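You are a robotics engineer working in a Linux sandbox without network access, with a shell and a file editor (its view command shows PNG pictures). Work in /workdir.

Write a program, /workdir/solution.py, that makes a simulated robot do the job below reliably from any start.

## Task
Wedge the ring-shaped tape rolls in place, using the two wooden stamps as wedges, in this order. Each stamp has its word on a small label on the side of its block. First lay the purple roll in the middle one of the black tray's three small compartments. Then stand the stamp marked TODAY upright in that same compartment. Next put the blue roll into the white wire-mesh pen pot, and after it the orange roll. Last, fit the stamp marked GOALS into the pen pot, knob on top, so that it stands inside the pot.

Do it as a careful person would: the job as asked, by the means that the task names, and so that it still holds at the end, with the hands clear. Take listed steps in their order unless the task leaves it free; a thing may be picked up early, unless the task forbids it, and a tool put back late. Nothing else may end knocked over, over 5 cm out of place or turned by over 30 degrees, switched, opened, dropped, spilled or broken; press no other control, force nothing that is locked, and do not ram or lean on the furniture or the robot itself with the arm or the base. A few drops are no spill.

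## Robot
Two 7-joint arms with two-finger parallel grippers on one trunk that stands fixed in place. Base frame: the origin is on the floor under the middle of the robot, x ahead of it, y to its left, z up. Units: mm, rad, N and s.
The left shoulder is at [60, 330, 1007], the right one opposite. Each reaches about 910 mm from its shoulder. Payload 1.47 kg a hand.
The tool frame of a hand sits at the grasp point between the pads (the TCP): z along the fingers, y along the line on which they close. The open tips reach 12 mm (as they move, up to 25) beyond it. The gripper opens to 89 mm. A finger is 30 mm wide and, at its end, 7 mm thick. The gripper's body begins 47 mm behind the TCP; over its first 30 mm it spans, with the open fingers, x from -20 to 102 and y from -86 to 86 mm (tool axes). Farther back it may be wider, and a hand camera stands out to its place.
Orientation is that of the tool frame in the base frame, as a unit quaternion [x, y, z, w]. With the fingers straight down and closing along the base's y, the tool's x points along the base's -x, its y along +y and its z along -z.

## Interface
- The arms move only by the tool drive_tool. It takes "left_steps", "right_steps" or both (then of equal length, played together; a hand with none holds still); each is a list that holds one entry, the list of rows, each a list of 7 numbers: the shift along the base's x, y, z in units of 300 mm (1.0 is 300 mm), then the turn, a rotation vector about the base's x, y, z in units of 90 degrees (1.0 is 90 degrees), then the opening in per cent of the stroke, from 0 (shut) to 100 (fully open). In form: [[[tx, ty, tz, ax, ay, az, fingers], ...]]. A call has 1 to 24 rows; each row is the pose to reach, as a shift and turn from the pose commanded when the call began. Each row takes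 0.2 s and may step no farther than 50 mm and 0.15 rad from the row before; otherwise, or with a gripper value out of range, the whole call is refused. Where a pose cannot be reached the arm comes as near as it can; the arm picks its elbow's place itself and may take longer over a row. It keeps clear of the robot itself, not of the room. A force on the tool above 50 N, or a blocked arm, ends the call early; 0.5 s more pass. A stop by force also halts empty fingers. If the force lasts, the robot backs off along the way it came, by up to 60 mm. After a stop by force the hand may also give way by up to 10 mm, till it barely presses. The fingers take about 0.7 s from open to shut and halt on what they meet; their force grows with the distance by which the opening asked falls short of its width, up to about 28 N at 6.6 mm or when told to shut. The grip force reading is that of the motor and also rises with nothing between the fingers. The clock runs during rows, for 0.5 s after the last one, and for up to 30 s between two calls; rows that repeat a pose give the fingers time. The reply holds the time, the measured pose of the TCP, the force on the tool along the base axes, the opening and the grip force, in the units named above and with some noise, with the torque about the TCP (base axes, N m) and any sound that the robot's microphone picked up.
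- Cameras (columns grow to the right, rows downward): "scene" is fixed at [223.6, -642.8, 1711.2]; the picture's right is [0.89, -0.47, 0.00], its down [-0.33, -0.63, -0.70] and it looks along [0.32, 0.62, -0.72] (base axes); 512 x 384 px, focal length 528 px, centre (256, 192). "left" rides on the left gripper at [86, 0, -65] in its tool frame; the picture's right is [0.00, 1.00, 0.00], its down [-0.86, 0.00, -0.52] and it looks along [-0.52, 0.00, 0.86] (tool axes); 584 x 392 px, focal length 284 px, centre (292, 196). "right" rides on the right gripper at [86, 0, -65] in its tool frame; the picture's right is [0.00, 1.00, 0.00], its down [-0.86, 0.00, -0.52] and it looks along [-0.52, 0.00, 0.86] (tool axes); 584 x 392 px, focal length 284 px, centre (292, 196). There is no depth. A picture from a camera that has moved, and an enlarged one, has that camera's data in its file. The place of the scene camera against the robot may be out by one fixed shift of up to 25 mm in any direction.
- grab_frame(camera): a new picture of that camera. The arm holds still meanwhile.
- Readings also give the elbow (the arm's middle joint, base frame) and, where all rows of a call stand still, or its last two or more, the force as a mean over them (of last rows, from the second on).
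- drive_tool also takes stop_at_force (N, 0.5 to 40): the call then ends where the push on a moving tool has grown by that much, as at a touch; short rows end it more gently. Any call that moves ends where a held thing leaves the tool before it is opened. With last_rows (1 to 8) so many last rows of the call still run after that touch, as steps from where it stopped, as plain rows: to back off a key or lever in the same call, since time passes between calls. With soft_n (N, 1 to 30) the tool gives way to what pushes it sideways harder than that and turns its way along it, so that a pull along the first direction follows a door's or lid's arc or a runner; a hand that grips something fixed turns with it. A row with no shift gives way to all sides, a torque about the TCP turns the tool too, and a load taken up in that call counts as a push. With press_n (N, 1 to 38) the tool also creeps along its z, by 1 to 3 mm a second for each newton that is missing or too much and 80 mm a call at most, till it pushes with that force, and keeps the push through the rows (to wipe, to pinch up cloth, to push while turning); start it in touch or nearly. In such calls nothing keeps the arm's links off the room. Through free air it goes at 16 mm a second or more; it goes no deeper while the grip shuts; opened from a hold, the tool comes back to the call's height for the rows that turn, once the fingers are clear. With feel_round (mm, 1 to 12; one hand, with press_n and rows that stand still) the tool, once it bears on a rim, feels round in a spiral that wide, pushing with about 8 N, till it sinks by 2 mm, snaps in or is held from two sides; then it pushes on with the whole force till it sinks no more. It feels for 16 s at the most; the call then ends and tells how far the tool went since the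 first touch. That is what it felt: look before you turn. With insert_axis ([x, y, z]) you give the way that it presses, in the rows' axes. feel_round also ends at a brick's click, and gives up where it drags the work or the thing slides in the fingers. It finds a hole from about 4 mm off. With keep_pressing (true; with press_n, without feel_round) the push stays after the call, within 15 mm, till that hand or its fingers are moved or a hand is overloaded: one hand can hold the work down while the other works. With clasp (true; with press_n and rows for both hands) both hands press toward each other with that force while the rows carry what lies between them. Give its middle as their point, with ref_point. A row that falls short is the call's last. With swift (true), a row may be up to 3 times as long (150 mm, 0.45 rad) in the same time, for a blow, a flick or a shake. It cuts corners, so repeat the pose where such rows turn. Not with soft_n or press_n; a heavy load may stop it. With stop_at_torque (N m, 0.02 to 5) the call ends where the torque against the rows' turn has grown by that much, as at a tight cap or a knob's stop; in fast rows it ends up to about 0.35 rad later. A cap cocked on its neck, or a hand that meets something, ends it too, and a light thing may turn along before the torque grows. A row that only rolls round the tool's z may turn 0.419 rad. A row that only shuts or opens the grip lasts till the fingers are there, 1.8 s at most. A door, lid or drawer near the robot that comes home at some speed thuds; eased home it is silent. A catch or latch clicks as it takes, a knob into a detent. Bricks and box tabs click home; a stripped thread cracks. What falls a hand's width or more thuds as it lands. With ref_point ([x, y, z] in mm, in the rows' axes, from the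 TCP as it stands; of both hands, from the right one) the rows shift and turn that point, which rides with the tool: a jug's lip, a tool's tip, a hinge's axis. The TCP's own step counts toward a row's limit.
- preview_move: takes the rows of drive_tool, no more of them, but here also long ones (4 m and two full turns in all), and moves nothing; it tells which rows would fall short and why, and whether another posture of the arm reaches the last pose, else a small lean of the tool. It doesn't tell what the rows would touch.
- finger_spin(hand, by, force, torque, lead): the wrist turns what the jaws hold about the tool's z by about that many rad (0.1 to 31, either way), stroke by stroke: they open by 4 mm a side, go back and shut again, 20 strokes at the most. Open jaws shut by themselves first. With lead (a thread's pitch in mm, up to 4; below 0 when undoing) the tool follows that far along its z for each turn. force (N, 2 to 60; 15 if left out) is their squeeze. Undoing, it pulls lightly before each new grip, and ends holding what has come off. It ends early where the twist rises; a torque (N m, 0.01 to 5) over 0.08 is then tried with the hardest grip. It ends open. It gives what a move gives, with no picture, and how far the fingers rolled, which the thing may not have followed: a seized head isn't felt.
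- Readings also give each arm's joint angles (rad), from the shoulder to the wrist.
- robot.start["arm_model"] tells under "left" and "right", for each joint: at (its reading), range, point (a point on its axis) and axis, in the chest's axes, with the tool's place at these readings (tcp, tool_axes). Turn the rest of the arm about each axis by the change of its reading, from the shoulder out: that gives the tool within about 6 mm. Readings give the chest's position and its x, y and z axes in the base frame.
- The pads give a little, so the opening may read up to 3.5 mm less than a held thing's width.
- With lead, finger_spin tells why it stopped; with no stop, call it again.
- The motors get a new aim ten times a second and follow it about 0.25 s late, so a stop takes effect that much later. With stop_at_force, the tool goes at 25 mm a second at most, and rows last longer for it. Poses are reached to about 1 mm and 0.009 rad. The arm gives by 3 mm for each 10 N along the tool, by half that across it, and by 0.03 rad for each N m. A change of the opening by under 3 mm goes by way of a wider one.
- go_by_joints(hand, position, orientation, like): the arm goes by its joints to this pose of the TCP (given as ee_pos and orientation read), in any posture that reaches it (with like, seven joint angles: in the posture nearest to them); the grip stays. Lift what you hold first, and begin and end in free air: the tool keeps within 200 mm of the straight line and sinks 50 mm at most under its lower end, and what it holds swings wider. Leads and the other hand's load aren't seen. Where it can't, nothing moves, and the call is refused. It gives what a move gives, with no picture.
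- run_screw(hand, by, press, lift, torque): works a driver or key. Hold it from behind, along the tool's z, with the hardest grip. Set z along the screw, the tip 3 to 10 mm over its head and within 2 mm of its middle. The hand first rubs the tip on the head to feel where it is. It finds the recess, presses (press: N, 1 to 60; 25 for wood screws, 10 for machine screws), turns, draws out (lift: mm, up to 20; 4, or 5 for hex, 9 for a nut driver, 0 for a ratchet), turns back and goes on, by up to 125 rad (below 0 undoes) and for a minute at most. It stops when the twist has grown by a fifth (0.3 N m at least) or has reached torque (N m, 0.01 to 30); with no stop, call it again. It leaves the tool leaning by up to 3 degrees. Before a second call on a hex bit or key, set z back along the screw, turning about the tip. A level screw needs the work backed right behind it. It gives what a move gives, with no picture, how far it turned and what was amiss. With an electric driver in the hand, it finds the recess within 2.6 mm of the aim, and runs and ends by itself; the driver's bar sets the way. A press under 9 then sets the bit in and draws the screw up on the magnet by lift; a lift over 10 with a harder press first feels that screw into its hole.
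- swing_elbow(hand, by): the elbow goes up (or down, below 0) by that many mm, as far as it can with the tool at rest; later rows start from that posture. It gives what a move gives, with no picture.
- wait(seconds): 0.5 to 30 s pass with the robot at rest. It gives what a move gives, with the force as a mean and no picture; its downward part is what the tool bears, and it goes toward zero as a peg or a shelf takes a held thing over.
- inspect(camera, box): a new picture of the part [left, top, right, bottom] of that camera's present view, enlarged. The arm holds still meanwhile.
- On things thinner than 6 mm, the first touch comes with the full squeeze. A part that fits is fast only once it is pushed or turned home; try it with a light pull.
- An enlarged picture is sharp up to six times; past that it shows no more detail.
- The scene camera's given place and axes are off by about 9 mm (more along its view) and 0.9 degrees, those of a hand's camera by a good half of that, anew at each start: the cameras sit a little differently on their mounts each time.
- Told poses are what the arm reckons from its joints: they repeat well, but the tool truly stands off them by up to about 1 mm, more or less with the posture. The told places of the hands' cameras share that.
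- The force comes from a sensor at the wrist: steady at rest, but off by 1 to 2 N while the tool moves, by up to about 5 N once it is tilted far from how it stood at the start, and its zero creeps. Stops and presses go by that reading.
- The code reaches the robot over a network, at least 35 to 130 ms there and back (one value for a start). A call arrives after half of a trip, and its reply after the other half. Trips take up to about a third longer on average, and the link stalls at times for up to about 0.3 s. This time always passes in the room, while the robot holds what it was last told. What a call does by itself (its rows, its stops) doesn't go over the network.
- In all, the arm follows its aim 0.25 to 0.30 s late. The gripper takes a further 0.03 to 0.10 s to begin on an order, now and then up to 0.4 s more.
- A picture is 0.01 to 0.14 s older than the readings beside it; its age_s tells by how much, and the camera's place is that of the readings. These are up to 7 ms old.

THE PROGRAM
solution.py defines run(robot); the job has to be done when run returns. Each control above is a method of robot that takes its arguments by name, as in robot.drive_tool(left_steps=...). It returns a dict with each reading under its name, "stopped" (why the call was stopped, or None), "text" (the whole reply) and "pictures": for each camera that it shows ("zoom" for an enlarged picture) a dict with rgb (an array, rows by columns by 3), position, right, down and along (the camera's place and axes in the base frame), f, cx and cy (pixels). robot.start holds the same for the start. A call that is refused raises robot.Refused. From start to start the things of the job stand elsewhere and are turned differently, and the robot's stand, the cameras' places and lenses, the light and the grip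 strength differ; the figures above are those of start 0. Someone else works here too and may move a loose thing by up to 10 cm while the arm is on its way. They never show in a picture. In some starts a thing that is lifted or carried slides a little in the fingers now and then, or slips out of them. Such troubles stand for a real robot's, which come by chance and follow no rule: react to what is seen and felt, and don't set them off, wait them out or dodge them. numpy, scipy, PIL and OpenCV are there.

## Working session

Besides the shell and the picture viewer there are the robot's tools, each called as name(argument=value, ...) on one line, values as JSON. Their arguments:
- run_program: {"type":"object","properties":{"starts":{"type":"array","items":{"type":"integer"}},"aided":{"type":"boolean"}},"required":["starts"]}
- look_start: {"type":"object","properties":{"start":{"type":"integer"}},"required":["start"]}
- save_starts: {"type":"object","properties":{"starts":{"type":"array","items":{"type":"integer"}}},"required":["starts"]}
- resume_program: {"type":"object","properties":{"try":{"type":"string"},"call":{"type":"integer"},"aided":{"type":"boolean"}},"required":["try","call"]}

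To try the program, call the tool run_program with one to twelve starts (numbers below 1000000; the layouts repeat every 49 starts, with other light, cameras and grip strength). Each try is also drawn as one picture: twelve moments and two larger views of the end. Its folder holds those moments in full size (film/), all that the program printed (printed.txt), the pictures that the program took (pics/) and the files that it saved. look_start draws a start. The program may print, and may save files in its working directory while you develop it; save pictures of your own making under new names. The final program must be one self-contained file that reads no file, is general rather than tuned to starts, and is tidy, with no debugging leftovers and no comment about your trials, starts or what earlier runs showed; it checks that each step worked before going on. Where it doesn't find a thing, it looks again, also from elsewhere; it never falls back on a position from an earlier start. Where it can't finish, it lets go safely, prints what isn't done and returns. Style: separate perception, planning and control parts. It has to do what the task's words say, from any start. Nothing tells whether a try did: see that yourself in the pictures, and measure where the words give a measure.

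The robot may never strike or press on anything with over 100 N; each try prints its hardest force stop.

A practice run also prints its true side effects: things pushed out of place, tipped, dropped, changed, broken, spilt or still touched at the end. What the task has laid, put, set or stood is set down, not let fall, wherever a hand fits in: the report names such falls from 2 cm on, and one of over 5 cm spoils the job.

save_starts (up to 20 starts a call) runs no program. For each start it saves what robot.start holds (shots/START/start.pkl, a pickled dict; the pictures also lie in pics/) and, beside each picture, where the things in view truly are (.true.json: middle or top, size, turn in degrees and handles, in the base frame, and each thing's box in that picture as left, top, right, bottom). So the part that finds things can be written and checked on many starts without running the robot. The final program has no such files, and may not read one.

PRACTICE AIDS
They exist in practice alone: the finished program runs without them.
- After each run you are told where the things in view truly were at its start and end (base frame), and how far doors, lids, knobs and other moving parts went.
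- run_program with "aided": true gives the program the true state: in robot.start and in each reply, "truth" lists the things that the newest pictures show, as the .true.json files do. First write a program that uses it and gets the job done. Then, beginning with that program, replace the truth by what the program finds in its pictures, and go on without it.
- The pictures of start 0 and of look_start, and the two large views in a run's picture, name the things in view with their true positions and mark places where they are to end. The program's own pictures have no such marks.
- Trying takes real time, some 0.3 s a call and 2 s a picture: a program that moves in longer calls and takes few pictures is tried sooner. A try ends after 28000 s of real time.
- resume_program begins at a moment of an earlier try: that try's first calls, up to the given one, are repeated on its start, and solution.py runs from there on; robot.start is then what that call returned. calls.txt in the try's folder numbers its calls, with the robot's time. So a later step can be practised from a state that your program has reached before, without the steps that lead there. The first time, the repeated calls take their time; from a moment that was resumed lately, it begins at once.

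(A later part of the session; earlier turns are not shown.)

```bash
cd /workdir && cat dev/p3_fit.py dev/p4_find.py
```

```text
# ======================================================================================
# Perception: fitting models to the edges in pictures
# ======================================================================================

EDGE_STRENGTH = 0.035                                # relative change of colour per pixel that counts as an edge

# How far a pose may stray from its first guess: shift in mm, then turn in rad.
STANDING = np.array([30.0, 30.0, 0.01, 1e-4, 1e-4, 0.5])
LOOSE = np.array([30.0, 30.0, 3.0, 0.08, 0.08, 0.5])
UNMOVED = np.array([0.25, 0.25, 0.01, 1e-4, 1e-4, 0.004])
GRIPPED = np.array([1.0, 0.3, 2.0, 0.01, 0.03, 0.02])    # along the pads, across them, and upward
MOUNT_SPREAD = np.array([4.0, 4.0, 4.0, 0.01, 0.01, 0.01])


class EdgeSearch:
    """The strength of a picture's edges along short lines across a model's edges."""

    STEP = 0.5

    def __init__(self, view, shape, frame, reach):
        rows = shape.edges(apply(inverse(frame), view.eye))
        points, tangents = apply(frame, rows[:, :3]), rows[:, 3:6] @ frame[:3, :3].T
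        pixels = view.project(points)
        along = unit(view.project(points + tangents) - pixels)
        across = along[:, ::-1] * [-1.0, 1.0]
        if isinstance(shape, Fingers):
            keep = ((pixels > 4) & (pixels < view.size - 5)).all(1)
        else:
            keep = view.unblocked(pixels + 2 * across) & view.unblocked(pixels - 2 * across)
        self.sector = np.round(np.arctan2(rows[keep, 4], rows[keep, 3]) / (np.pi / 4)).astype(int) % 4
        self.points, pixels, along, across = points[keep], pixels[keep], along[keep], across[keep]
        local = (self.points - view.eye) @ view.axes
        slope = np.column_stack([across, -np.sum(across * local[:, :2], 1) / local[:, 2]])
        self.gradient = (slope * view.focal / local[:, 2:]) @ view.axes.T      # pixels per mm
        self.reach = np.clip(reach * np.linalg.norm(self.gradient, axis=1), 1.5, 30.0)
        count = int((self.reach.max(initial=0.0) + 1.0) / self.STEP)
        self.offsets = np.arange(-count, count + 1) * self.STEP
        self.strength, self.certainty = self.measure(view, pixels, along, across, rows[keep, 6])

    def measure(self, view, pixels, along, across, cues):
        offsets = np.arange(-(len(self.offsets) // 2) - 4, len(self.offsets) // 2 + 5) * self.STEP
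        lines = pixels[:, None] + offsets[:, None] * across[:, None]
        strips = np.stack([view.sample(view.colour, lines + side * along[:, None]) for side in (-1.2, 0.0, 1.2)])
        strips = (strips / np.maximum(strips.mean((0, 2), keepdims=True), 12.0)) @ CHANNELS.T
        colours, askew = strips.mean(0), np.linalg.norm(strips[2] - strips[0], axis=2)[:, 4:-4] / 2.4
        step = (colours[:, 5:-3] - colours[:, 3:-5]) / (2 * self.STEP)
        any_step = np.linalg.norm(step, axis=2)
        line = (colours[:, 4:-4, 0] - (colours[:, 8:, 0] + colours[:, :-8, 0]) / 2) / 2
        warmer = step[..., 1] + step[..., 2]
        by_cue = np.stack([any_step, line, step[..., 0], np.where(warmer > 0, np.minimum(any_step, 2 * warmer), 0.0)])
        inside = ((lines[:, 4:-4] > 2) & (lines[:, 4:-4] < view.size - 3)).all(-1)
        strength = np.maximum(by_cue[cues.astype(int), np.arange(len(cues))], 0.0) * inside
        return strength, strength ** 2 / (strength ** 2 + (2 * askew) ** 2 + EDGE_STRENGTH ** 2)

    def nearest_edges(self):
        """For each point, the offset in pixels of the edge that suits it best, and a weight of 0 to 1."""
        before, middle, after = self.strength[:, :-2], self.strength[:, 1:-1], self.strength[:, 2:]
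        offsets = self.offsets[1:-1]
        peaks = (middle >= before) & (middle > after) & (np.abs(offsets) <= self.reach[:, None])
        certainty = peaks * self.certainty[:, 1:-1]
        merit = certainty * middle / (middle + 3 * EDGE_STRENGTH) * np.exp(-(offsets / self.reach[:, None]) ** 2)
        best = np.arange(len(merit)), merit.argmax(1) if merit.size else np.zeros(0, int)
        bend = np.maximum(2 * middle[best] - before[best] - after[best], 1e-9)
        offset = offsets[best[1]] + self.STEP * np.clip((after[best] - before[best]) / (2 * bend), -0.5, 0.5)
        return offset, certainty[best]

    def equations(self, pivot):
        """Weighted rows and right sides for a small motion of the model about the pivot."""
        offset, weight = self.nearest_edges()
        weight = np.sqrt(weight / (1 + (offset / (0.4 * self.reach)) ** 2))
        rows = np.hstack([self.gradient, np.cross(self.points - pivot, self.gradient)])
        return rows * weight[:, None], offset * weight


def moved(frame, twist):
    return pose(frame[:3, 3] + twist[:3], turn(twist[3:]) @ frame[:3, :3])


def twist_between(first, second):
    return np.r_[second[:3, 3] - first[:3, 3], turn_between(first, second)]


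def edge_support(shape, frame, views):
    """How well the pictures bear out a model's edges in all their directions, from 0 to 1."""
    found, count = np.zeros(4), np.zeros(4)
    for view in views:
        search = EdgeSearch(view, shape, frame, 1.5)
        offset, certainty = search.nearest_edges()
        found += np.bincount(search.sector, certainty * np.exp(-(offset / (0.7 * search.reach)) ** 4), 4)
        count += np.bincount(search.sector, minlength=4)
    if count.sum() < 20:
        return 0.0
    return float(np.exp(np.average(np.log((found + 0.5) / (count + 2.0)), weights=np.sqrt(count))))


def fit_pose(shape, guess, views, spread=STANDING, axes=np.eye(3), reaches=(5.0, 4.0, 3.0, 2.0, 1.5, 1.0, 1.0)):
    """The pose near the guess at which the model's edges lie on those of the pictures."""
    to_middle, stiffness = pose(shape.middle), np.kron(np.eye(2), axes.T) / spread[:, None]
    middle = guess @ to_middle
    for reach in reaches:
        rows, sides = [stiffness], [stiffness @ twist_between(middle, guess @ to_middle)]
        for view in views:
            row, side = EdgeSearch(view, shape, middle @ inverse(to_middle), reach).equations(middle[:3, 3])
            rows.append(row)
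            sides.append(side)
        middle = moved(middle, np.linalg.lstsq(np.vstack(rows), np.concatenate(sides), rcond=None)[0])
    return middle @ inverse(to_middle)


def calibrate(views, things, reaches):
    """Fit the cameras' mounts and the poses of things that stand on the desk together, in place.

    The fingers serve as gauges.  All things share one height.
    """
    cameras = list(dict.fromkeys(view.camera for view in views))
    guesses, first = [thing.pose for thing in things], 6 * len(cameras)
    spread = np.concatenate([MOUNT_SPREAD] * len(cameras) + [STANDING] * len(things) + [[20.0]])
    for reach in reaches:
        strayed = ([twist_between(camera.mount, np.eye(4)) for camera in cameras]
                   + [twist_between(thing.pose, guess) * [1, 1, 0, 1, 1, 1] for thing, guess in zip(things, guesses)])
        normal, side = np.diag(1 / spread ** 2), np.concatenate(strayed + [[0.0]]) / spread ** 2
        for view in views:
            at = 6 * cameras.index(view.camera)
            for k, (shape, frame) in enumerate([(thing.shape, thing.pose) for thing in things]
                                               + [(Fingers(view.opening), view.tool)]):
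                search = EdgeSearch(view, shape, frame, reach)
                own, offsets = search.equations(frame[:3, 3])
                rows = np.zeros((len(offsets), len(spread)))
                rows[:, at:at + 6] = -search.equations(view.eye)[0] @ np.kron(np.eye(2), view.told[:3, :3])
                if k < len(things):
                    rows[:, first + 6 * k:first + 6 * k + 6], rows[:, -1] = own, own[:, 2]
                normal += rows.T @ rows
                side += rows.T @ offsets
        step = np.linalg.solve(normal, side)
        twists = step[:-1].reshape(-1, 6)
        for camera, twist in zip(cameras, twists):
            camera.mount = moved(camera.mount, twist)
        for thing, twist in zip(things, twists[len(cameras):]):
            thing.pose = shifted(moved(thing.pose, twist), UP * step[-1])
        for view in views:
            view.align()


# ======================================================================================
# Perception: finding the things
# ======================================================================================

# Ranges of the hue in degrees and of the saturation, against a neutral grey.
COLOURS = {"purple": ((-103, -35), (0.1, 2.0)), "blue": ((-160, -103), (0.07, 2.0)), "orange": ((10, 66), (0.13, 2.0)),
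           "stamp": ((45, 90), (0.22, 2.0)), "pot": ((-180, 180), (0.0, 0.25)), "tray": ((-180, 180), (0.0, 0.4))}
SEEN, PLAIN = 0.38, 0.55                             # edge support: enough to count, and beyond doubt


def edge_directions(views, grid, level):
    """Edge normals on a level plane, averaged over the views, as cosine and sine of twice their angle."""
    total, count = np.zeros(grid.shape + (2,), np.float32), np.zeros(grid.shape, np.float32)
    points = grid.points(level)
    for view in views:
        pixels = view.project(points)
        known = cv2.erode(view.unblocked(pixels).astype(np.uint8), np.ones((3, 3), np.uint8))
        left, top, width, height = cv2.boundingRect(known)
        if width:
            part = np.s_[top:top + height, left:left + width]
            tints = view.tints(pixels[part])
            x, y = (cv2.Sobel(tints, cv2.CV_32F, *order, scale=0.125) for order in ((0, 1), (1, 0)))
            xx, yy, xy = (np.einsum("ijk,ijk->ij", a, b) for a, b in ((x, x), (y, y), (x, y)))
            total[part] += np.dstack([xx - yy, 2 * xy]) * (known[part] / (xx + yy + 2 * EDGE_STRENGTH ** 2))[..., None]
            count += known
    return cv2.GaussianBlur(total / np.maximum(count, 1.0)[..., None], (0, 0), 0.8)


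def pattern_matches(pattern, yaws, views, area, floor):
    """The places and yaws on a level floor that best match a pattern of edges, as (score, pose)."""
    grid = Grid(*area, 2.0)
    half = int(np.linalg.norm(pattern[:, :2], axis=1).max() / grid.cell) + 2
    padded = Grid(grid.low - half * grid.cell, grid.place(np.add(grid.shape, half - 1.5)), grid.cell)
    directions = edge_directions(views, padded, floor + pattern[:, 2].mean())
    best, best_yaw = np.full(grid.shape, -1.0, np.float32), np.zeros(grid.shape)
    for yaw in yaws:
        points, tangents = pattern[:, :3] @ yawed(yaw).T, pattern[:, 3:6] @ yawed(yaw).T
        angles = 2 * np.arctan2(tangents[:, 0], -tangents[:, 1])
        template = np.zeros((2 * half + 1, 2 * half + 1, 2), np.float32)
        np.add.at(template, tuple(np.round(points[:, :2] / grid.cell + half).astype(int).T),
                  np.stack([np.cos(angles), np.sin(angles)], 1) / len(points))
        score = cv2.matchTemplate(directions, template, cv2.TM_CCORR)
        best_yaw[score > best] = yaw
        best = np.maximum(best, score)
    peaks = np.argwhere((best > 0.1) & (best == ndimage.maximum_filter(best, 12)))
    peaks = peaks[np.argsort(-best[tuple(peaks.T)])[:150]]
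    return [(best[tuple(peak)], pose((*grid.place(peak), floor), yawed(best_yaw[tuple(peak)]))) for peak in peaks]


def fallen_matches(shape, rest, views, area, floor):
    """The best matches of a shape that lies in one of its other resting poses."""
    rows = shape.edges(apply(inverse(rest), 1000.0 * UP))
    pattern = np.hstack([apply(rest, rows[:, :3]), rows[:, 3:6] @ rest[:3, :3].T])
    matches = pattern_matches(pattern[np.abs(pattern[:, 5]) < 0.8], np.arange(0.0, 360.0, 7.5), views, area, floor)
    return [(score, frame @ rest) for score, frame in matches]


def tint_of(thing, views):
    """The median tint of a thing, or None if it is not in view."""
    points, samples = apply(thing.pose, thing.shape.swatch), []
    for view in views:
        pixels = view.project(points)
        samples.extend(view.tints(pixels)[view.unblocked(pixels)])
    return np.median(samples, 0) if len(samples) >= 8 else None


def is_colour(kind, tints):
    hues, saturations = COLOURS[kind]
    hue, saturation = np.degrees(np.arctan2(tints[..., 2], tints[..., 1])), np.hypot(tints[..., 1], tints[..., 2])
    return (hues[0] <= hue) & (hue <= hues[1]) & (saturations[0] <= saturation) & (saturation <= saturations[1])


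def has_its_colour(thing, views):
    tint = tint_of(thing, views)
    return tint is None or bool(is_colour(thing.kind, tint))


def refit(thing, views, spread=STANDING):
    """The thing as the views show it near its present pose, and how surely they do."""
    views = [view for view in views if view.sees(apply(thing.pose, thing.shape.swatch)).any()]
    fitted = Thing(thing.kind, fit_pose(thing.shape, thing.pose, views, spread))
    return fitted, edge_support(fitted.shape, fitted.pose, views) * has_its_colour(fitted, views)


def find_things(kind, views, area, floor, allowed=lambda thing: True, fallen=False):
    """The things of one kind that the views show within a rectangle, the surest first."""
    shape, found = SHAPES[kind], []
    groups = [pattern_matches(shape.pattern, shape.yaws, views, area, floor)]
    groups += [fallen_matches(shape, rest, views, area, floor) for rest in shape.rests if fallen]
    for matches in groups:
        guesses = ((score, Thing(kind, frame)) for score, frame in matches)
        likely = ((score, guess) for score, guess in guesses if allowed(guess) and has_its_colour(guess, views))
        for score, guess in itertools.islice(likely, 6):
            thing, support = refit(guess, views, LOOSE if fallen else STANDING)
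            if support >= SEEN and allowed(thing):
                found.append((support * np.sqrt(score), thing))
    things = []
    for _, thing in sorted(found, key=lambda entry: -entry[0]):
        if all(np.linalg.norm(thing.middle - other.middle) > 28.0 for other in things):
            things.append(thing)
    return things


def fit_held(thing, view):
    """The pose of a held thing: where it was, unless the picture clearly shows that it has slid or swung."""
    closing, to_middle = view.tool[:3, 1], pose(thing.shape.middle)
    ahead = unit(np.cross(closing, UP))
    axes = np.stack([ahead, closing, np.cross(ahead, closing)], 1)
    best = max(edge_support(thing.shape, thing.pose, [view]), 0.25), thing.pose
    changes = itertools.product((0.0, 3.5, 7.0, 11.0, 16.0), (0.0, -4.0, 4.0), (0.0, -0.12, 0.12, -0.3, 0.3))
    for drop, aside, swing in changes:
        guess = moved(thing.pose @ to_middle, np.r_[ahead * aside - UP * drop, closing * swing]) @ inverse(to_middle)
        frame = fit_pose(thing.shape, guess, [view], GRIPPED, axes, (3.0, 2.5, 2.0, 1.5, 1.0, 1.0))
        twist = twist_between(thing.pose @ to_middle, frame @ to_middle)
        doubt = 0.06 + 0.004 * np.linalg.norm(twist[:3]) + 0.5 * np.linalg.norm(twist[3:])
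        best = max(best, (edge_support(thing.shape, frame, [view]) - doubt, frame), key=lambda entry: entry[0])
        if best[0] >= 0.62:
            break
    return best[1]


# ======================================================================================
# Perception: the stamps' labels
# ======================================================================================

WORDS = ("TODAY", "GOALS")
LABEL_PIXEL = 0.25


def word_picture(word):
    """A word as it is printed on a label: narrow bold capitals, 19 mm by 6.5 mm."""
    paper = np.zeros((120, 400), np.uint8)
    cv2.putText(paper, word, (20, 95), cv2.FONT_HERSHEY_SIMPLEX, 3.0, 255, 13, cv2.LINE_AA)
    left, top, width, height = cv2.boundingRect(paper)
    size = round(19.0 / LABEL_PIXEL), round(6.5 / LABEL_PIXEL)
    ink = cv2.resize(paper[top:top + height, left:left + width], size, interpolation=cv2.INTER_AREA)
    return -cv2.GaussianBlur(np.pad(ink, 3).astype(np.float32), (0, 0), 1.0)


def label_frame(stamp, side):
    """The middle of one long side of a stamp's block: x to the reader's right, y into the wood, z up."""
    return stamp.pose @ pose(rotation=yawed(90.0 + 90.0 * side)) @ pose((0.0, -Stamp.HALF[1], 9.5))


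def label_picture(view, frame):
    x, z = np.meshgrid(np.arange(-14.0, 14.0, LABEL_PIXEL), np.arange(7.5, -7.5, -LABEL_PIXEL))
    return view.sample(view.colour, view.project(apply(frame, np.dstack([x, 0 * x, z])))).mean(2)


def read_label(view, frame):
    """The word on a side of a stamp, or None if it shows none clearly."""
    picture = label_picture(view, frame)
    scores = [cv2.matchTemplate(picture, word_picture(word), cv2.TM_CCOEFF_NORMED).max() for word in WORDS]
    return WORDS[int(np.argmax(scores))] if max(scores) > 0.5 and np.ptp(scores) > 0.08 else None


# ======================================================================================
# Perception: the desk and the scene
# ======================================================================================

class Desk:
    """The desk's outline, and a height map of the other things on it.

    The map is what remains of the space above the desk once every line of sight to bare desk is carved out.
    """

    CELL, LEVELS, MARGINS = 5.0, np.arange(1.0, 260.0, 8.0), (0.0, 5.0, 10.0, 20.0, 30.0, 45.0)

    def __init__(self, views, height):
        self.grid, self.height, self.widened = Grid(*DESK_AREA, self.CELL), height, []
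        self.hues = self.commonest_hues(views)
        seen = self.sightings(views, [self.verdicts(view, ()) for view in views], self.grid.points(height))
        patches = ndimage.label(ndimage.binary_opening((seen < 0).sum(0) > 0.4 * (seen != 0).sum(0), iterations=5))[0]
        sizes = np.bincount(patches.ravel(), weights=patches.ravel() > 0)
        cells = np.argwhere((sizes >= 0.12 * sizes.max())[patches])
        top = np.zeros(self.grid.shape, np.uint8)
        cv2.fillConvexPoly(top, np.round(cv2.boxPoints(cv2.minAreaRect(cells[:, ::-1].astype(np.int32)))).astype(np.int32), 1)
        self.inland = self.CELL * ndimage.distance_transform_edt(np.pad(top, 1))[1:-1, 1:-1]

    def commonest_hues(self, views):
        planes = (view.plan_view(self.grid, self.height) for view in views)
        hues = np.vstack([tints[known][:, 1:] for tints, known in planes])
        counts, *edges = np.histogram2d(*hues[np.hypot(*hues.T) > 0.2].T, 100, [(-1, 1)] * 2)
        peak = np.unravel_index(ndimage.gaussian_filter(counts, 1.5).argmax(), counts.shape)
        return np.array([edge[index] + 0.01 for edge, index in zip(edges, peak)])

    def verdicts(self, view, things):
        """For each pixel: -1 for bare desk, 1 for something else, 0 where a finger or a known thing is in the way."""
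        hues = view.tints(np.dstack(np.meshgrid(*map(np.arange, view.size))))[..., 1:] / (self.hues @ self.hues)
        along, across = hues @ self.hues, hues @ [-self.hues[1], self.hues[0]]
        bare = ((along > 0.45) & (along < 1.8) & (np.abs(across) < 0.05 + 0.13 * along)).astype(np.uint8)
        blocked, patch = 1 - view.clear, np.ones((5, 5), np.uint8)
        for solid in itertools.chain(*(thing.solids() for thing in things)):
            blocked |= view.outline_mask(solid)
        bare = cv2.morphologyEx(bare, cv2.MORPH_OPEN, patch).astype(np.float32)
        return (1.0 - 2.0 * bare) * (1 - cv2.dilate(blocked, patch))

    @staticmethod
    def sightings(views, verdicts, points):
        return np.array([view.sample(verdict, view.project(points), cv2.INTER_NEAREST)
                         for view, verdict in zip(views, verdicts)])

    def map_clutter(self, views, things):
        verdicts = [self.verdicts(view, things) for view in views]
        heights, standing = np.zeros(self.grid.shape, np.float32), self.inland > 2 * self.CELL
        for level in self.LEVELS:
            seen = self.sightings(views, verdicts, self.grid.points(self.height + level)[standing])
            standing[standing] = (seen >= 0).all(0) & (seen > 0).any(0)
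            heights[standing] = level + 4.0
        heights = ndimage.grey_opening(heights, (3, 3))
        heaps, count = ndimage.label(heights)
        for heap in (heaps == number + 1 for number in range(count)):
            # Carving leaves a false peak over a wide flat thing; the height near its border is the truer one.
            border = heap & ~ndimage.binary_erosion(heap, iterations=2, border_value=1)
            heights[heap] = np.minimum(heights[heap], 1.15 * np.percentile(heights[border], 65))
        self.widened = [cv2.dilate(heights, cv2.getStructuringElement(
            cv2.MORPH_ELLIPSE, (2 * int(margin / self.CELL) + 1,) * 2)) for margin in self.MARGINS]

    def carries(self, point):
        return self.inland[self.grid.index(point)] > 0

    def clearance(self, points):
        """Distance of points from the clutter, up to the widest margin; negative inside it."""
        index, above = self.grid.index(points), points[..., 2] - self.height
        gaps = [above - np.where(heights > 0, heights, -1e3)[index] for heights in self.widened]
        wider = [np.hypot(np.maximum(gap, 0.0), margin) for gap, margin in zip(gaps[1:], self.MARGINS)]
        return np.minimum(np.min(gaps[:1] + wider, 0), self.MARGINS[-1])


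def prism_distance(prism, points):
    x, y, half_x, half_y, radius, wall, top = prism
    out_x, out_y, above = np.abs(points[..., 0] - x) - half_x, np.abs(points[..., 1] - y) - half_y, points[..., 2] - top
    aside = np.hypot(np.maximum(out_x, 0), np.maximum(out_y, 0)) + np.minimum(np.maximum(out_x, out_y), 0) - radius
    aside = np.maximum(aside, -aside - wall)
    return np.hypot(np.maximum(aside, 0), np.maximum(above, 0)) + np.minimum(np.maximum(aside, above), 0)


class Scene:
    """What is known of the desk and the things of the job, by name."""

    KINDS = {"tray": "tray", "pot": "pot", "purple": "purple", "blue": "blue", "orange": "orange",
             "TODAY": "stamp", "GOALS": "stamp"}

    def __init__(self):
        self.desk, self.things = None, {}
        self.contents = {"tray": [], "pot": []}
        self.unread = set(WORDS)                     # stamps whose names are only provisional

    def missing(self):
        return [name for name in self.KINDS if name not in self.things]

    def take_in(self, views):
        """Calibrate the cameras on a survey of the desk, and find the things and the clutter in it."""
        calibrate(views, [], (12, 12, 9, 7, 5, 4, 3, 2, 1.5, 1, 1))
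        self.things, trays = {}, find_things("tray", views, DESK_AREA, DESK_HEIGHT)
        if not trays:
            return
        self.things["tray"] = trays[0]
        for camera in {view.camera for view in views}:
            grey = tint_of(trays[0], [view for view in views if view.camera is camera])
            if grey is not None:
                camera.cast[1:] += grey[1:]
        self.desk = Desk(views, DESK_HEIGHT)
        for kind in ("pot", "purple", "blue", "orange", "stamp"):
            found = find_things(kind, views, DESK_AREA, DESK_HEIGHT, lambda thing: self.desk.carries(thing.middle))
            self.things.update(zip([name for name in self.KINDS if self.KINDS[name] == kind], found))
        calibrate(views, list(self.things.values()), (4, 3, 2, 2, 1.5, 1, 1, 1))
        self.desk.height = trays[0].pose[2, 3]
        self.desk.map_clutter(views, self.things.values())

    def put(self, name, frame):
        """Note a thing's new pose; what lies in it has come along."""
        thing = self.things[name]
        motion = frame @ inverse(thing.pose)
        for content in self.contents.get(name, ()):
            self.things[content].pose = motion @ self.things[content].pose
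        thing.pose = frame

    def track(self, name, views, spread=STANDING):
        """Bring a thing's pose up to date from these views, also if it was moved a little; tell whether it was seen."""
        thing = self.things[name]
        fitted, support = refit(thing, views, spread)
        if support < PLAIN and tilt(thing.pose) < 10.0:
            for other in find_things(thing.kind, views, square_around(thing.middle, 120.0), thing.pose[2, 3],
                                     self.is_not_another(name))[:1]:
                other, its_support = refit(other, views, spread)
                if its_support > max(support, 0.3) + 0.15:
                    fitted, support = other, its_support
        if support < SEEN:
            return False
        if name in self.contents and distance(fitted.pose, thing.pose) < 3.0:
            # What a partly hidden container does not show of its place stays as it was known.
            steady, its_support = refit(thing, views, UNMOVED)
            fitted = steady if its_support > support - 0.08 else fitted
        self.relocate(name, fitted)
        return True

    def search(self, name, views, area):
        """Look for a thing that has gone astray, in any pose; tell whether it was found."""
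        found = find_things(self.KINDS[name], views, area, self.desk.height, self.is_not_another(name), fallen=True)
        if found:
            self.relocate(name, self.settled(found[0]))
        return bool(found)

    def settled(self, thing):
        """A thing that is nearly level on the desk or the tray's floor, put exactly so."""
        in_tray = (np.abs(apply(inverse(self.things["tray"].pose), thing.middle)[:2]) < Tray.HALF).all()
        floor = self.desk.height + Tray.FLOOR * (in_tray and thing.kind != "tray")
        if tilt(thing.pose) > 4.0 or abs(thing.pose[2, 3] - floor) > 2.5:
            return thing
        return Thing(thing.kind, pose((*thing.pose[:2, 3], floor), yawed(heading(thing.pose[:, 0]))))

    def relocate(self, name, found):
        if name in WORDS and distance(found.pose, self.things[name].pose) > 20.0:
            self.unread.add(name)
        self.put(name, found.pose)

    def is_not_another(self, name):
        others = [thing for other, thing in self.things.items() if other != name and thing.kind == self.KINDS[name]]
        return lambda thing: (self.desk.carries(thing.middle)
                              and all(np.linalg.norm(thing.middle - other.middle) > 25.0 for other in others))

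    def name_stamp(self, name, word):
        if word != name:
            self.things[name], self.things[word] = self.things[word], self.things[name]
        self.unread.clear()

    def clearance(self, points, ignoring=()):
        """Distance of points from the things of the job, up to 60 mm; negative inside them."""
        result = np.full(points.shape[:-1], 60.0, np.float32)
        for name, thing in self.things.items():
            if name not in ignoring:
                corners = np.vstack(thing.solids())
                near = ((points > corners.min(0) - 60.0) & (points < corners.max(0) + 60.0)).all(-1)
                local = apply(inverse(thing.pose), points[near]).astype(np.float32)
                distances = [prism_distance(prism, local) for prism in thing.shape.prisms]
                result[near] = np.min(distances + [result[near]], 0)
        return result
```

```bash
cd /workdir && cat dev/p5_plan.py
```

```text
# ======================================================================================
# Planning: reach and clearance
# ======================================================================================

class ArmModel:
    """The kinematics of one arm, for many poses at a time."""

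    SPAN = 645.0                                     # from shoulder to wrist, a little short of full stretch

    def __init__(self, start, hand):
        model = start["arm_model"][hand]
        chest = pose(start["chest position"], np.transpose(start["chest axes"]))
        self.readings, self.limits = np.array(model["at"]), np.array(model["range"])
        self.points, self.axes = apply(chest, model["point"]), unit(np.array(model["axis"]) @ chest[:3, :3].T)
        self.tool = chest @ pose(model["tcp"], Rotation.from_matrix(np.transpose(model["tool_axes"])).as_matrix())
        self.shoulder = self.points[0]

    def forward(self, angles):
        """Tool poses, and a point and the axis of each joint, for rows of joint angles."""
        rotations, shifts = np.tile(np.eye(3), (len(angles), 1, 1)), np.zeros((len(angles), 3))
        points, axes = [], []
        for point, axis, change in zip(self.points, self.axes, (angles - self.readings).T):
            points.append(rotations @ point + shifts)
            axes.append(rotations @ axis)
            cross, change = np.cross(np.eye(3), axis), change[:, None, None]
            rotations = rotations @ (np.eye(3) + np.sin(change) * cross + (1 - np.cos(change)) * (cross @ cross))
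            shifts = points[-1] - rotations @ point
        tools = np.concatenate([rotations, shifts[..., None]], 2) @ self.tool
        return tools, np.stack(points, 1), np.stack(axes, 1)

    def solve(self, tools):
        """Joint angles with the elbow up for each pose, and how awkward they are (infinite: out of reach)."""
        outward = tools[:, :3, 3] - 150.0 * tools[:, :3, 2] - self.shoulder
        azimuth = np.arctan2(outward[:, 1], outward[:, 0])
        twist = wrapped(np.arctan2(tools[:, 0, 1], -tools[:, 1, 1]) - azimuth, 2 * np.pi)
        angles = np.tile([0.0, 0.3, 0.0, 1.4, 0.0, 1.1, 0.0], (len(tools), 1))
        angles[:, 0], angles[:, 6] = azimuth * self.axes[0, 2], -twist * self.axes[0, 2]
        for _ in range(16):
            reached, points, axes = self.forward(angles)
            error = np.hstack([(tools[:, :3, 3] - reached[:, :, 3]) / 300.0,
                               np.cross(reached[:, :, :3], tools[:, :3, :3], axis=1).sum(2) / 2])
            motions = np.concatenate([np.cross(axes, reached[:, None, :, 3] - points) / 300.0, axes], 2)
            motions[:, 2] = 0.0
            normal = motions.transpose(0, 2, 1) @ motions + 1e-4 * np.eye(6)
            step = (motions @ np.linalg.solve(normal, error[..., None]))[..., 0]
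            step *= 0.4 / np.maximum(np.abs(step).max(1, keepdims=True), 0.4)
            angles = np.clip(angles + step, self.limits[:, 0] + 0.15, self.limits[:, 1] - 0.15)
        span = np.linalg.norm(points[:, 5] - self.shoulder, axis=1)
        effort = (np.maximum(span - 605.0, 0.0) / 30.0) ** 2 + (angles[:, 4] / 1.2) ** 2 + (angles[:, 6] / 2.0) ** 4
        facing_right_way = np.einsum("nij,nij->n", reached[:, :, :3], tools[:, :3, :3]) > 2.9
        return angles, np.where((np.abs(error).max(1) < 0.003) & facing_right_way & (span < self.SPAN), effort, np.inf)

    def within_reach(self, tools):
        """The poses, each drawn toward the shoulder as far as it takes to reach it."""
        tools, beyond = tools.copy(), np.arange(len(tools))
        for _ in range(12):
            wrists = tools[beyond, :3, 3] - 247.0 * tools[beyond, :3, 2] - self.shoulder
            far = ~np.isfinite(self.solve(tools[beyond])[1]) & (np.linalg.norm(wrists, axis=1) > self.SPAN - 60.0)
            beyond = beyond[far]
            if not len(beyond):
                break
            tools[beyond, :2, 3] -= 8.0 * unit(wrists[far, :2])
        return tools


BODY_BOXES = (((-20, -52, -77), (20, 52, -47)), ((-37, -52, -150), (37, 52, -77)), ((-55, -25, -125), (-37, 25, -90)),
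              ((20, -25, -90), (75, 25, -60)), ((70, -46, -95), (102, 46, -47)), ((-44, -44, -290), (44, 44, -150)))


def hand_points(opening):
    """Points on the fingers, the gripper's body, its camera and the wrist, in the tool frame."""
    spacings = itertools.cycle((3.8, 9.0, 5.0, 9.0, 13.0, 18.0))
    points = [box_wires(low, high, spacing) for (low, high), spacing in zip(finger_boxes(opening), spacings)]
    return np.vstack(points + [box_wires(low, high, 18.0) for low, high in BODY_BOXES])


def clearances(scene, tools, points, ignoring):
    """For each tool pose, the least distance of the points from the job's things, the clutter and the desk."""
    result = np.zeros((3, len(tools)))
    for first in range(0, len(tools), 200):
        part = tools[first:first + 200].astype(np.float32)
        world = points.astype(np.float32) @ part[:, :3, :3].transpose(0, 2, 1) + part[:, None, :3, 3]
        gaps = scene.clearance(world, ignoring), scene.desk.clearance(world), world[..., 2] - scene.desk.height
        result[:, first:first + 200] = np.min(gaps, 2)
    return result


def working_costs(scene, model, tools, lift, openings, ignoring):
    """The cost of working at each tool pose and of rising from it; infinite where that can't be done."""
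    shape, tools = tools.shape[:-2], tools.reshape(-1, 4, 4)
    _, first, spread = np.unique(tools.reshape(-1, 16).round(2) + 0.0, axis=0, return_index=True, return_inverse=True)
    tools, lift = tools[first], np.broadcast_to(lift, shape).ravel()[first]
    costs = np.where(tools[:, 2, 2] < -0.3, 0.0, np.inf)
    for rise in (0.0, 1.0):
        able = np.isfinite(costs)
        costs[able] += model.solve(shifted(tools, np.outer(rise * lift, UP))[able])[1] / 2
    able = np.isfinite(costs)
    things, clutter, desk = np.min([clearances(scene, tools[able], hand_points(opening), ignoring)
                                    for opening in openings], 0)
    costs[able] += (np.where((things > 1.0) & (desk > 1.5), 5.0 * np.exp(-things / 3.0), np.inf)
                    + 3.0 * np.exp(-np.maximum(clutter, 0.0) / 8.0) + 0.1 * np.maximum(-clutter, 0.0))
    return costs[spread.ravel()].reshape(shape)


def travel_costs(start, tools):
    """A slight preference for poses near the present one."""
    alike = np.einsum("ij,...ij->...", start[:3, :3], tools[..., :3, :3])
    way = np.linalg.norm(tools[..., :2, 3] - start[:2, 3], axis=-1)
    return 0.25 * np.sqrt(np.maximum(3.0 - alike, 0.0)) + 0.1 * np.sqrt(way / 20.0)


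def sweep(model, start, goal):
    """Poses from start to goal that swing about the shoulder, with the wrist unwinding on the way."""
    ends = []
    for tool in (start, goal):
        outward = tool[:3, 3] - model.shoulder
        azimuth, yaw = heading(outward), heading([-tool[1, 1], tool[0, 1]])
        ends.append([azimuth, np.hypot(*outward[:2]), outward[2], wrapped(yaw - azimuth),
                     *turn_between(pose(rotation=hand_axes(0.0, 0.0)), pose(rotation=yawed(-yaw)) @ tool)])
    change = np.abs(np.subtract(*ends))
    count = int(max(change[0] / 2.0, change[1] / 25.0, change[3] / 6.0, change[4:].max() / 0.1)) + 2
    return np.array([pose(model.shoulder + yawed(azimuth) @ [radius, 0.0, height],
                          yawed(azimuth + twist) @ turn(lean) @ hand_axes(0.0, 0.0))
                     for azimuth, radius, height, twist, *lean in np.linspace(*ends, count)])


def plan_route(scene, model, start, goal, points, ignoring):
    """Poses that lead up, across and down from start to goal, no higher than the room below demands."""
    across, best = sweep(model, start, goal), (-np.inf, None)
    for height in min(start[2, 3], goal[2, 3]) + np.arange(0.0, 330.0, 25.0):
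        raised = shifted(across, np.outer(np.maximum(height - across[:, 2, 3], 0.0), UP))
        legs = [np.linspace(low, high, int(abs(high[2, 3] - low[2, 3]) / 25.0) + 2)[1:-1]
                for low, high in ((start, raised[0]), (raised[-1], goal))]
        route = np.concatenate([[start], model.within_reach(np.concatenate([legs[0], raised, legs[1]])), [goal]])
        gaps = clearances(scene, route, points, ignoring).min(0)
        from_ends = [gaps[end] + 0.25 * np.linalg.norm(route[:, :2, 3] - route[end, :2, 3], axis=1) for end in (0, -1)]
        spare = np.min(gaps - np.minimum(np.min(from_ends, 0) - 2.0, 25.0))
        if spare > best[0] + 1.0:
            best = spare, route
        if spare >= 0.0:
            return route
    return best[1]


def plan_viewpoint(scene, arm, target, directions, ranges, ignoring=()):
    """The cost and tool pose of the best view of a point from one of the given directions."""
    outward = heading(target - arm.model.shoulder)
    axes = [hand_axes(outward + yaw, lean) for yaw in range(-120, 121, 30) for lean in (-10, 5, 20, 35, 50)]
    tools, costs = [], []
    for rank, (direction, far) in enumerate(itertools.product(directions, ranges)):
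        sight = target + np.outer(np.linspace(30.0, far, 20), direction)
        hidden = min(scene.clearance(sight, ignoring).min(), scene.desk.clearance(sight).min() + 10.0) < 6.0
        for rotation in axes:
            right, down, along = -direction @ rotation @ arm.camera.seat[:3, :3]
            if abs(right) < 0.55 * along and -0.45 * along < down < 0.05 * along:
                tools.append(pose(sight[-1] - rotation @ arm.camera.seat[:3, 3], rotation))
                costs.append(0.04 * rank + 6.0 * hidden + 1.0 - along)
    if not tools:
        return np.inf, None
    tools = np.array(tools)
    costs = np.array(costs) + arm.model.solve(tools)[1] + travel_costs(arm.pose, tools)
    able = np.isfinite(costs)
    costs[able] += np.where(clearances(scene, tools[able], arm.points(), arm.carried()).min(0) > 30.0, 0.0, np.inf)
    return costs.min(), tools[costs.argmin()]


def sight_lines(azimuths, elevations):
    return [yawed(azimuth) @ [np.cos(np.radians(up)), 0.0, np.sin(np.radians(up))]
            for azimuth in azimuths for up in elevations]


# ======================================================================================
# Planning: goals and grasps
# ======================================================================================

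class Goal:
    """Where a thing is to go.  targets() gives the thing's possible poses there, and a cost for each."""

    container = None
    by_touch = True                                  # the thing is lowered until it bears on something
    leeway = 3.0                                     # how far above its target it may come to bear

    def __init__(self, scene):
        self.scene = scene

    def frame(self):
        return self.scene.things[self.container].pose

    def rim(self):
        """The height that the thing has to pass over."""
        return self.frame()[2, 3] + SHAPES[self.container].HEIGHT

    def entry(self, targets):
        """The poses above the targets in which the thing is well clear of the rim."""
        return shifted(targets, np.maximum(self.rim() + 12.0 - targets[..., 2:3, 3], 15.0) * UP)

    def ways_in(self, target):
        """Series of poses, any one of which leads the thing from its entry past the rim."""
        return [[shifted(self.entry(target), -UP * way) for way in (6.0, 9.0)]]

    def shove(self, target):
        """A level shift to make just before the thing is set down."""
        return np.zeros(3)


class InCell(Goal):
    container = "tray"

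    def frame(self):
        return super().frame() @ pose(Tray.CELL)

    def rim(self):
        return self.frame()[2, 3] + Tray.HEIGHT - Tray.FLOOR

    def contains(self, thing):
        x, y, z = apply(inverse(self.frame()), thing.pose[:3, 3])
        return abs(x) < Tray.CELL_END - 8.0 and abs(y) < 22.0 and abs(z) < 4.0 and tilt(thing.pose) < 8.0

    def roll_offset(self):
        return apply(inverse(self.frame()), self.scene.things["purple"].middle)[0]


class RollInCell(InCell):
    """Flat at one end of the compartment, which leaves room for the stamp."""

    def targets(self):
        offsets = ((19.0, 0.0), (16.0, 0.1), (13.0, 0.7), (11.0, 2.0))
        options = [(target, cost) for side in (-1, 1) for offset, cost in offsets
                   for target in spun(self.frame() @ pose((side * offset, 0.0, 0.0)))]
        return map(np.array, zip(*options))

    def is_met(self, thing):
        return self.contains(thing) and abs(self.roll_offset()) > 9.0


class StampInCell(InCell):
    """Across the compartment in the gap beside the roll, and then up against the roll."""

    def targets(self):
        offset = self.roll_offset()
        middle = (offset - np.sign(offset) * (Roll.RADIUS + Tray.CELL_END)) / 2
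        return np.array([self.frame() @ pose((middle, 0.0, 0.0), yawed(yaw)) for yaw in (90, -90)]), np.zeros(2)

    def shove(self, target):
        snug = np.sign(self.roll_offset()) * (Tray.CELL_END - 2 * Roll.RADIUS - Stamp.HALF[1] - 1.5)
        return self.frame()[:3, 0] * (snug - apply(inverse(self.frame()), target[:3, 3])[0])

    def is_met(self, thing):
        return self.contains(thing)


class InPot(Goal):
    container = "pot"

    def pile(self):
        """Height of what the pot holds so far."""
        return Pot.FLOOR + sum(SHAPES[name].height for name in self.scene.contents["pot"] if name in SHAPES)


class RollInPot(InPot):
    """Level in the pot's mouth, over the roll that lies there, as deep as the fingers go without touching."""

    by_touch = False

    def targets(self):
        below = [apply(inverse(self.frame()), self.scene.things[name].middle) for name in self.scene.contents["pot"]]
        aside = below[-1][:2] * min(1.0, 10.0 / max(np.linalg.norm(below[-1][:2]), 1.0)) if below else (0.0, 0.0)
        options = [(target, 0.08 * (20.0 - depth)) for depth in (-3.0, 0.0, 3.0, 6.0, 9.0, 12.0, 16.0, 20.0)
                   for target in spun(self.frame() @ pose((*aside, Pot.HEIGHT - depth)))]
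        return map(np.array, zip(*options))

    def is_met(self, thing):
        return distance(thing.pose, self.frame()) < Pot.INNER and thing.middle[2] < self.rim()


class StampInPot(InPot):
    """Upright on the rolls, in the middle of the pot."""

    leeway = 45.0

    def targets(self):
        targets = spun(self.frame() @ pose(UP * self.pile()))
        return targets, np.zeros(len(targets))

    def ways_in(self, target):
        """The block barely passes the rim: one end dips in and finds the wall, then the other end follows."""
        mouth = shifted(target, UP * (self.rim() - target[2, 3]))
        stages = ((-3.5, 10.0, 9.0), (-3.5, -1.5, 9.0), (1.0, -1.5, 9.0), (-0.3, -12.0, 7.0), (0.0, -16.0, 0.0))
        return [[mouth @ pose((end * along, 0.0, up), turn([0.0, end * np.radians(dip), 0.0]))
                 for along, up, dip in stages] for end in (-1, 1)]

    def is_met(self, thing):
        return (distance(thing.pose, self.frame()) < 25.0 and thing.pose[2, 3] < self.rim() - Stamp.SHOULDER
                and tilt(thing.pose) < 28.0)


class OnDesk(Goal):
    """Upright on a free spot, to be taken up anew."""

    leeway = 30.0

    def __init__(self, scene, spot):
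        super().__init__(scene)
        self.spot = spot

    def frame(self):
        return self.spot

    def rim(self):
        return self.spot[2, 3] + 15.0

    def targets(self):
        targets = spun(self.spot)
        return targets, np.zeros(len(targets))

    def is_met(self, thing):
        return distance(thing.pose, self.spot) < 30.0 and tilt(thing.pose) < 8.0


LEANS = (-45.0, -30.0, 0.0, 10.0, 20.0, 28.0, 36.0, 44.0, 52.0, 58.0, 64.0)
APPROACH_PLAY, RELEASE_PLAY = 15.0, 4.0              # how much wider than the thing the fingers open


def grasp_on(point, yaw, lean, width, from_edge, from_tip):
    """The tool pose whose pads meet a point at these distances from their lower edge and their tip."""
    axes = hand_axes(yaw, lean)
    return pose(point - axes @ [np.copysign(15.0 - from_edge, -lean), 0.0, fingertip(width) - from_tip], axes)


def grasps_of(shape):
    """Tool poses in a thing's frame, with a cost for each.  The fingers always close level to the thing."""
    options = []
    for lean in LEANS:
        cost = (lean / 35.0) ** 2 + 3.0 * (lean < 0)
        if isinstance(shape, Roll):
            # Across the roll's width, with the pads' lowest corner that far below its top.
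            ahead = np.copysign(np.clip(3.0 / max(np.tan(np.radians(abs(lean))), 1e-3), 2.5, 15.0), lean)
            for bite in sorted({min(bite, shape.height - 2.5) for bite in (7.5, 10.5, 14.0)}):
                corner = np.array([-ahead, 0.0, shape.height - bite])
                options.append((grasp_on(corner, 0.0, lean, shape.width, 0.0, 0.0), cost + (8.0 / bite) ** 2))
        else:
            holds = ((15.0, 19.0, 0.0), (15.0, 13.0, 0.6), (11.0, 10.0, 1.4), (7.0, 7.0, 2.8))
            for yaw, (from_edge, from_tip, risk) in itertools.product(range(0, 360, 15), holds):
                options.append((grasp_on(shape.middle, yaw, lean, shape.width, from_edge, from_tip), cost + risk))
    return map(np.array, zip(*options))


def guises_of(thing):
    """The poses that a thing can equally be said to have."""
    if not isinstance(thing.shape, Roll):
        return thing.pose[None]
    flipped = thing.pose @ pose(UP * thing.shape.height, turn([np.pi, 0.0, 0.0]))
    return np.concatenate([spun(frame) for frame in (thing.pose, flipped) if tilt(frame) < 120.0])


def approach_lift(thing):
    """How far above a grasp the fingers are clear of the thing."""
    return 45.0 if tilt(thing.pose) < 30.0 else 55.0


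def picking_costs(scene, arm, name, thing, grasps):
    """For each grasp, the cost and tool pose of the best way to take the thing by it."""
    tools = guises_of(thing)[None] @ grasps[:, None]
    width = thing.shape.width
    costs = working_costs(scene, arm.model, tools, approach_lift(thing), (width, width + APPROACH_PLAY), [name])
    costs += travel_costs(arm.pose, tools)
    return costs.min(1), tools[np.arange(len(tools)), costs.argmin(1)]


def placing_costs(scene, arm, name, goal, grasps):
    """The cost of bringing a thing to each target of its goal by each grasp, and those targets."""
    targets, preference = goal.targets()
    tools = targets[None] @ grasps[:, None]
    opening = scene.things[name].shape.width + RELEASE_PLAY
    lifts = (goal.entry(targets) - targets)[:, 2, 3]
    costs = working_costs(scene, arm.model, tools, lifts, (opening,), [name]) + preference
    return costs + (travel_costs(arm.pose, tools) if arm.held else 0.0), targets


@dataclass
class Transfer:
    cost: float
    arm: object
    tool: np.ndarray                                 # where the thing is gripped
    goal: Goal


def best_transfer(scene, arms, name, thing, goal):
    """The cheapest way for one arm to take a thing to a goal in one grasp."""
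    best = Transfer(np.inf, None, None, goal)
    for arm in arms:
        grasps, costs = grasps_of(thing.shape)
        picking, tools = picking_costs(scene, arm, name, thing, grasps)
        costs = costs + picking
        able = costs < best.cost
        if able.any():
            costs = costs[able] + placing_costs(scene, arm, name, goal, grasps[able])[0].min(1)
            if costs.min() < best.cost:
                best = Transfer(costs.min(), arm, tools[able][costs.argmin()], goal)
    return best


def plan_way_in(arm, goal, target):
    """The tool poses that lead the held thing past the rim, by the way that suits the arm best."""
    ways = [np.array(way) @ inverse(arm.load.pose) for way in goal.ways_in(target)]
    return min(ways, key=lambda tools: np.minimum(arm.model.solve(tools)[1], 20.0).sum())


def free_spots(scene, arms, name, count):
    """Bare places on the desk, well apart, that lie handy for all these arms."""
    points = scene.desk.grid.points(scene.desk.height + 2.0)[::2, ::2].reshape(-1, 3)
    room = np.minimum(scene.clearance(points, [name]), scene.desk.clearance(points) + 10.0)
    inland = scene.desk.inland[scene.desk.grid.index(points)]
    in_tray = (np.abs(apply(inverse(scene.things["tray"].pose), points)[:, :2]) < Tray.HALF).all(1)
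    costs = np.where((room > 48.0) & (inland > 50.0) & ~in_tray, 30.0 / (inland + 1.0) - room / 20.0, np.inf)
    for arm in arms:
        reach = np.linalg.norm(points[:, :2] - arm.model.shoulder[:2], axis=1)
        costs += (np.maximum(reach - 620.0, 0.0) / 80.0) ** 2 + (np.maximum(400.0 - reach, 0.0) / 80.0) ** 2
    costs += np.linalg.norm(points[:, :2] - scene.things[name].middle[:2], axis=1) / 600.0
    spots = []
    while len(spots) < count and np.isfinite(costs).any():
        spots.append(pose((*points[costs.argmin(), :2], scene.desk.height)))
        costs[np.linalg.norm(points[:, :2] - spots[-1][:2, 3], axis=1) < 120.0] = np.inf
    return spots


def plan_transfer(scene, arms, name, goal, relay_cost=3.5):
    """The next transfer of a thing: to its goal, or to a spot from which that is reached better."""
    thing = scene.things[name]
    best = best_transfer(scene, arms, name, thing, goal)
    if best.cost > 2.3 * relay_cost:
        for spot in free_spots(scene, arms, name, 3):
            first = best_transfer(scene, arms, name, thing, OnDesk(scene, spot))
            if first.cost + relay_cost < best.cost:
                first.cost += relay_cost + best_transfer(scene, arms, name, Thing(thing.kind, spot), goal).cost
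                best = min(best, first, key=lambda transfer: transfer.cost)
    return best
```

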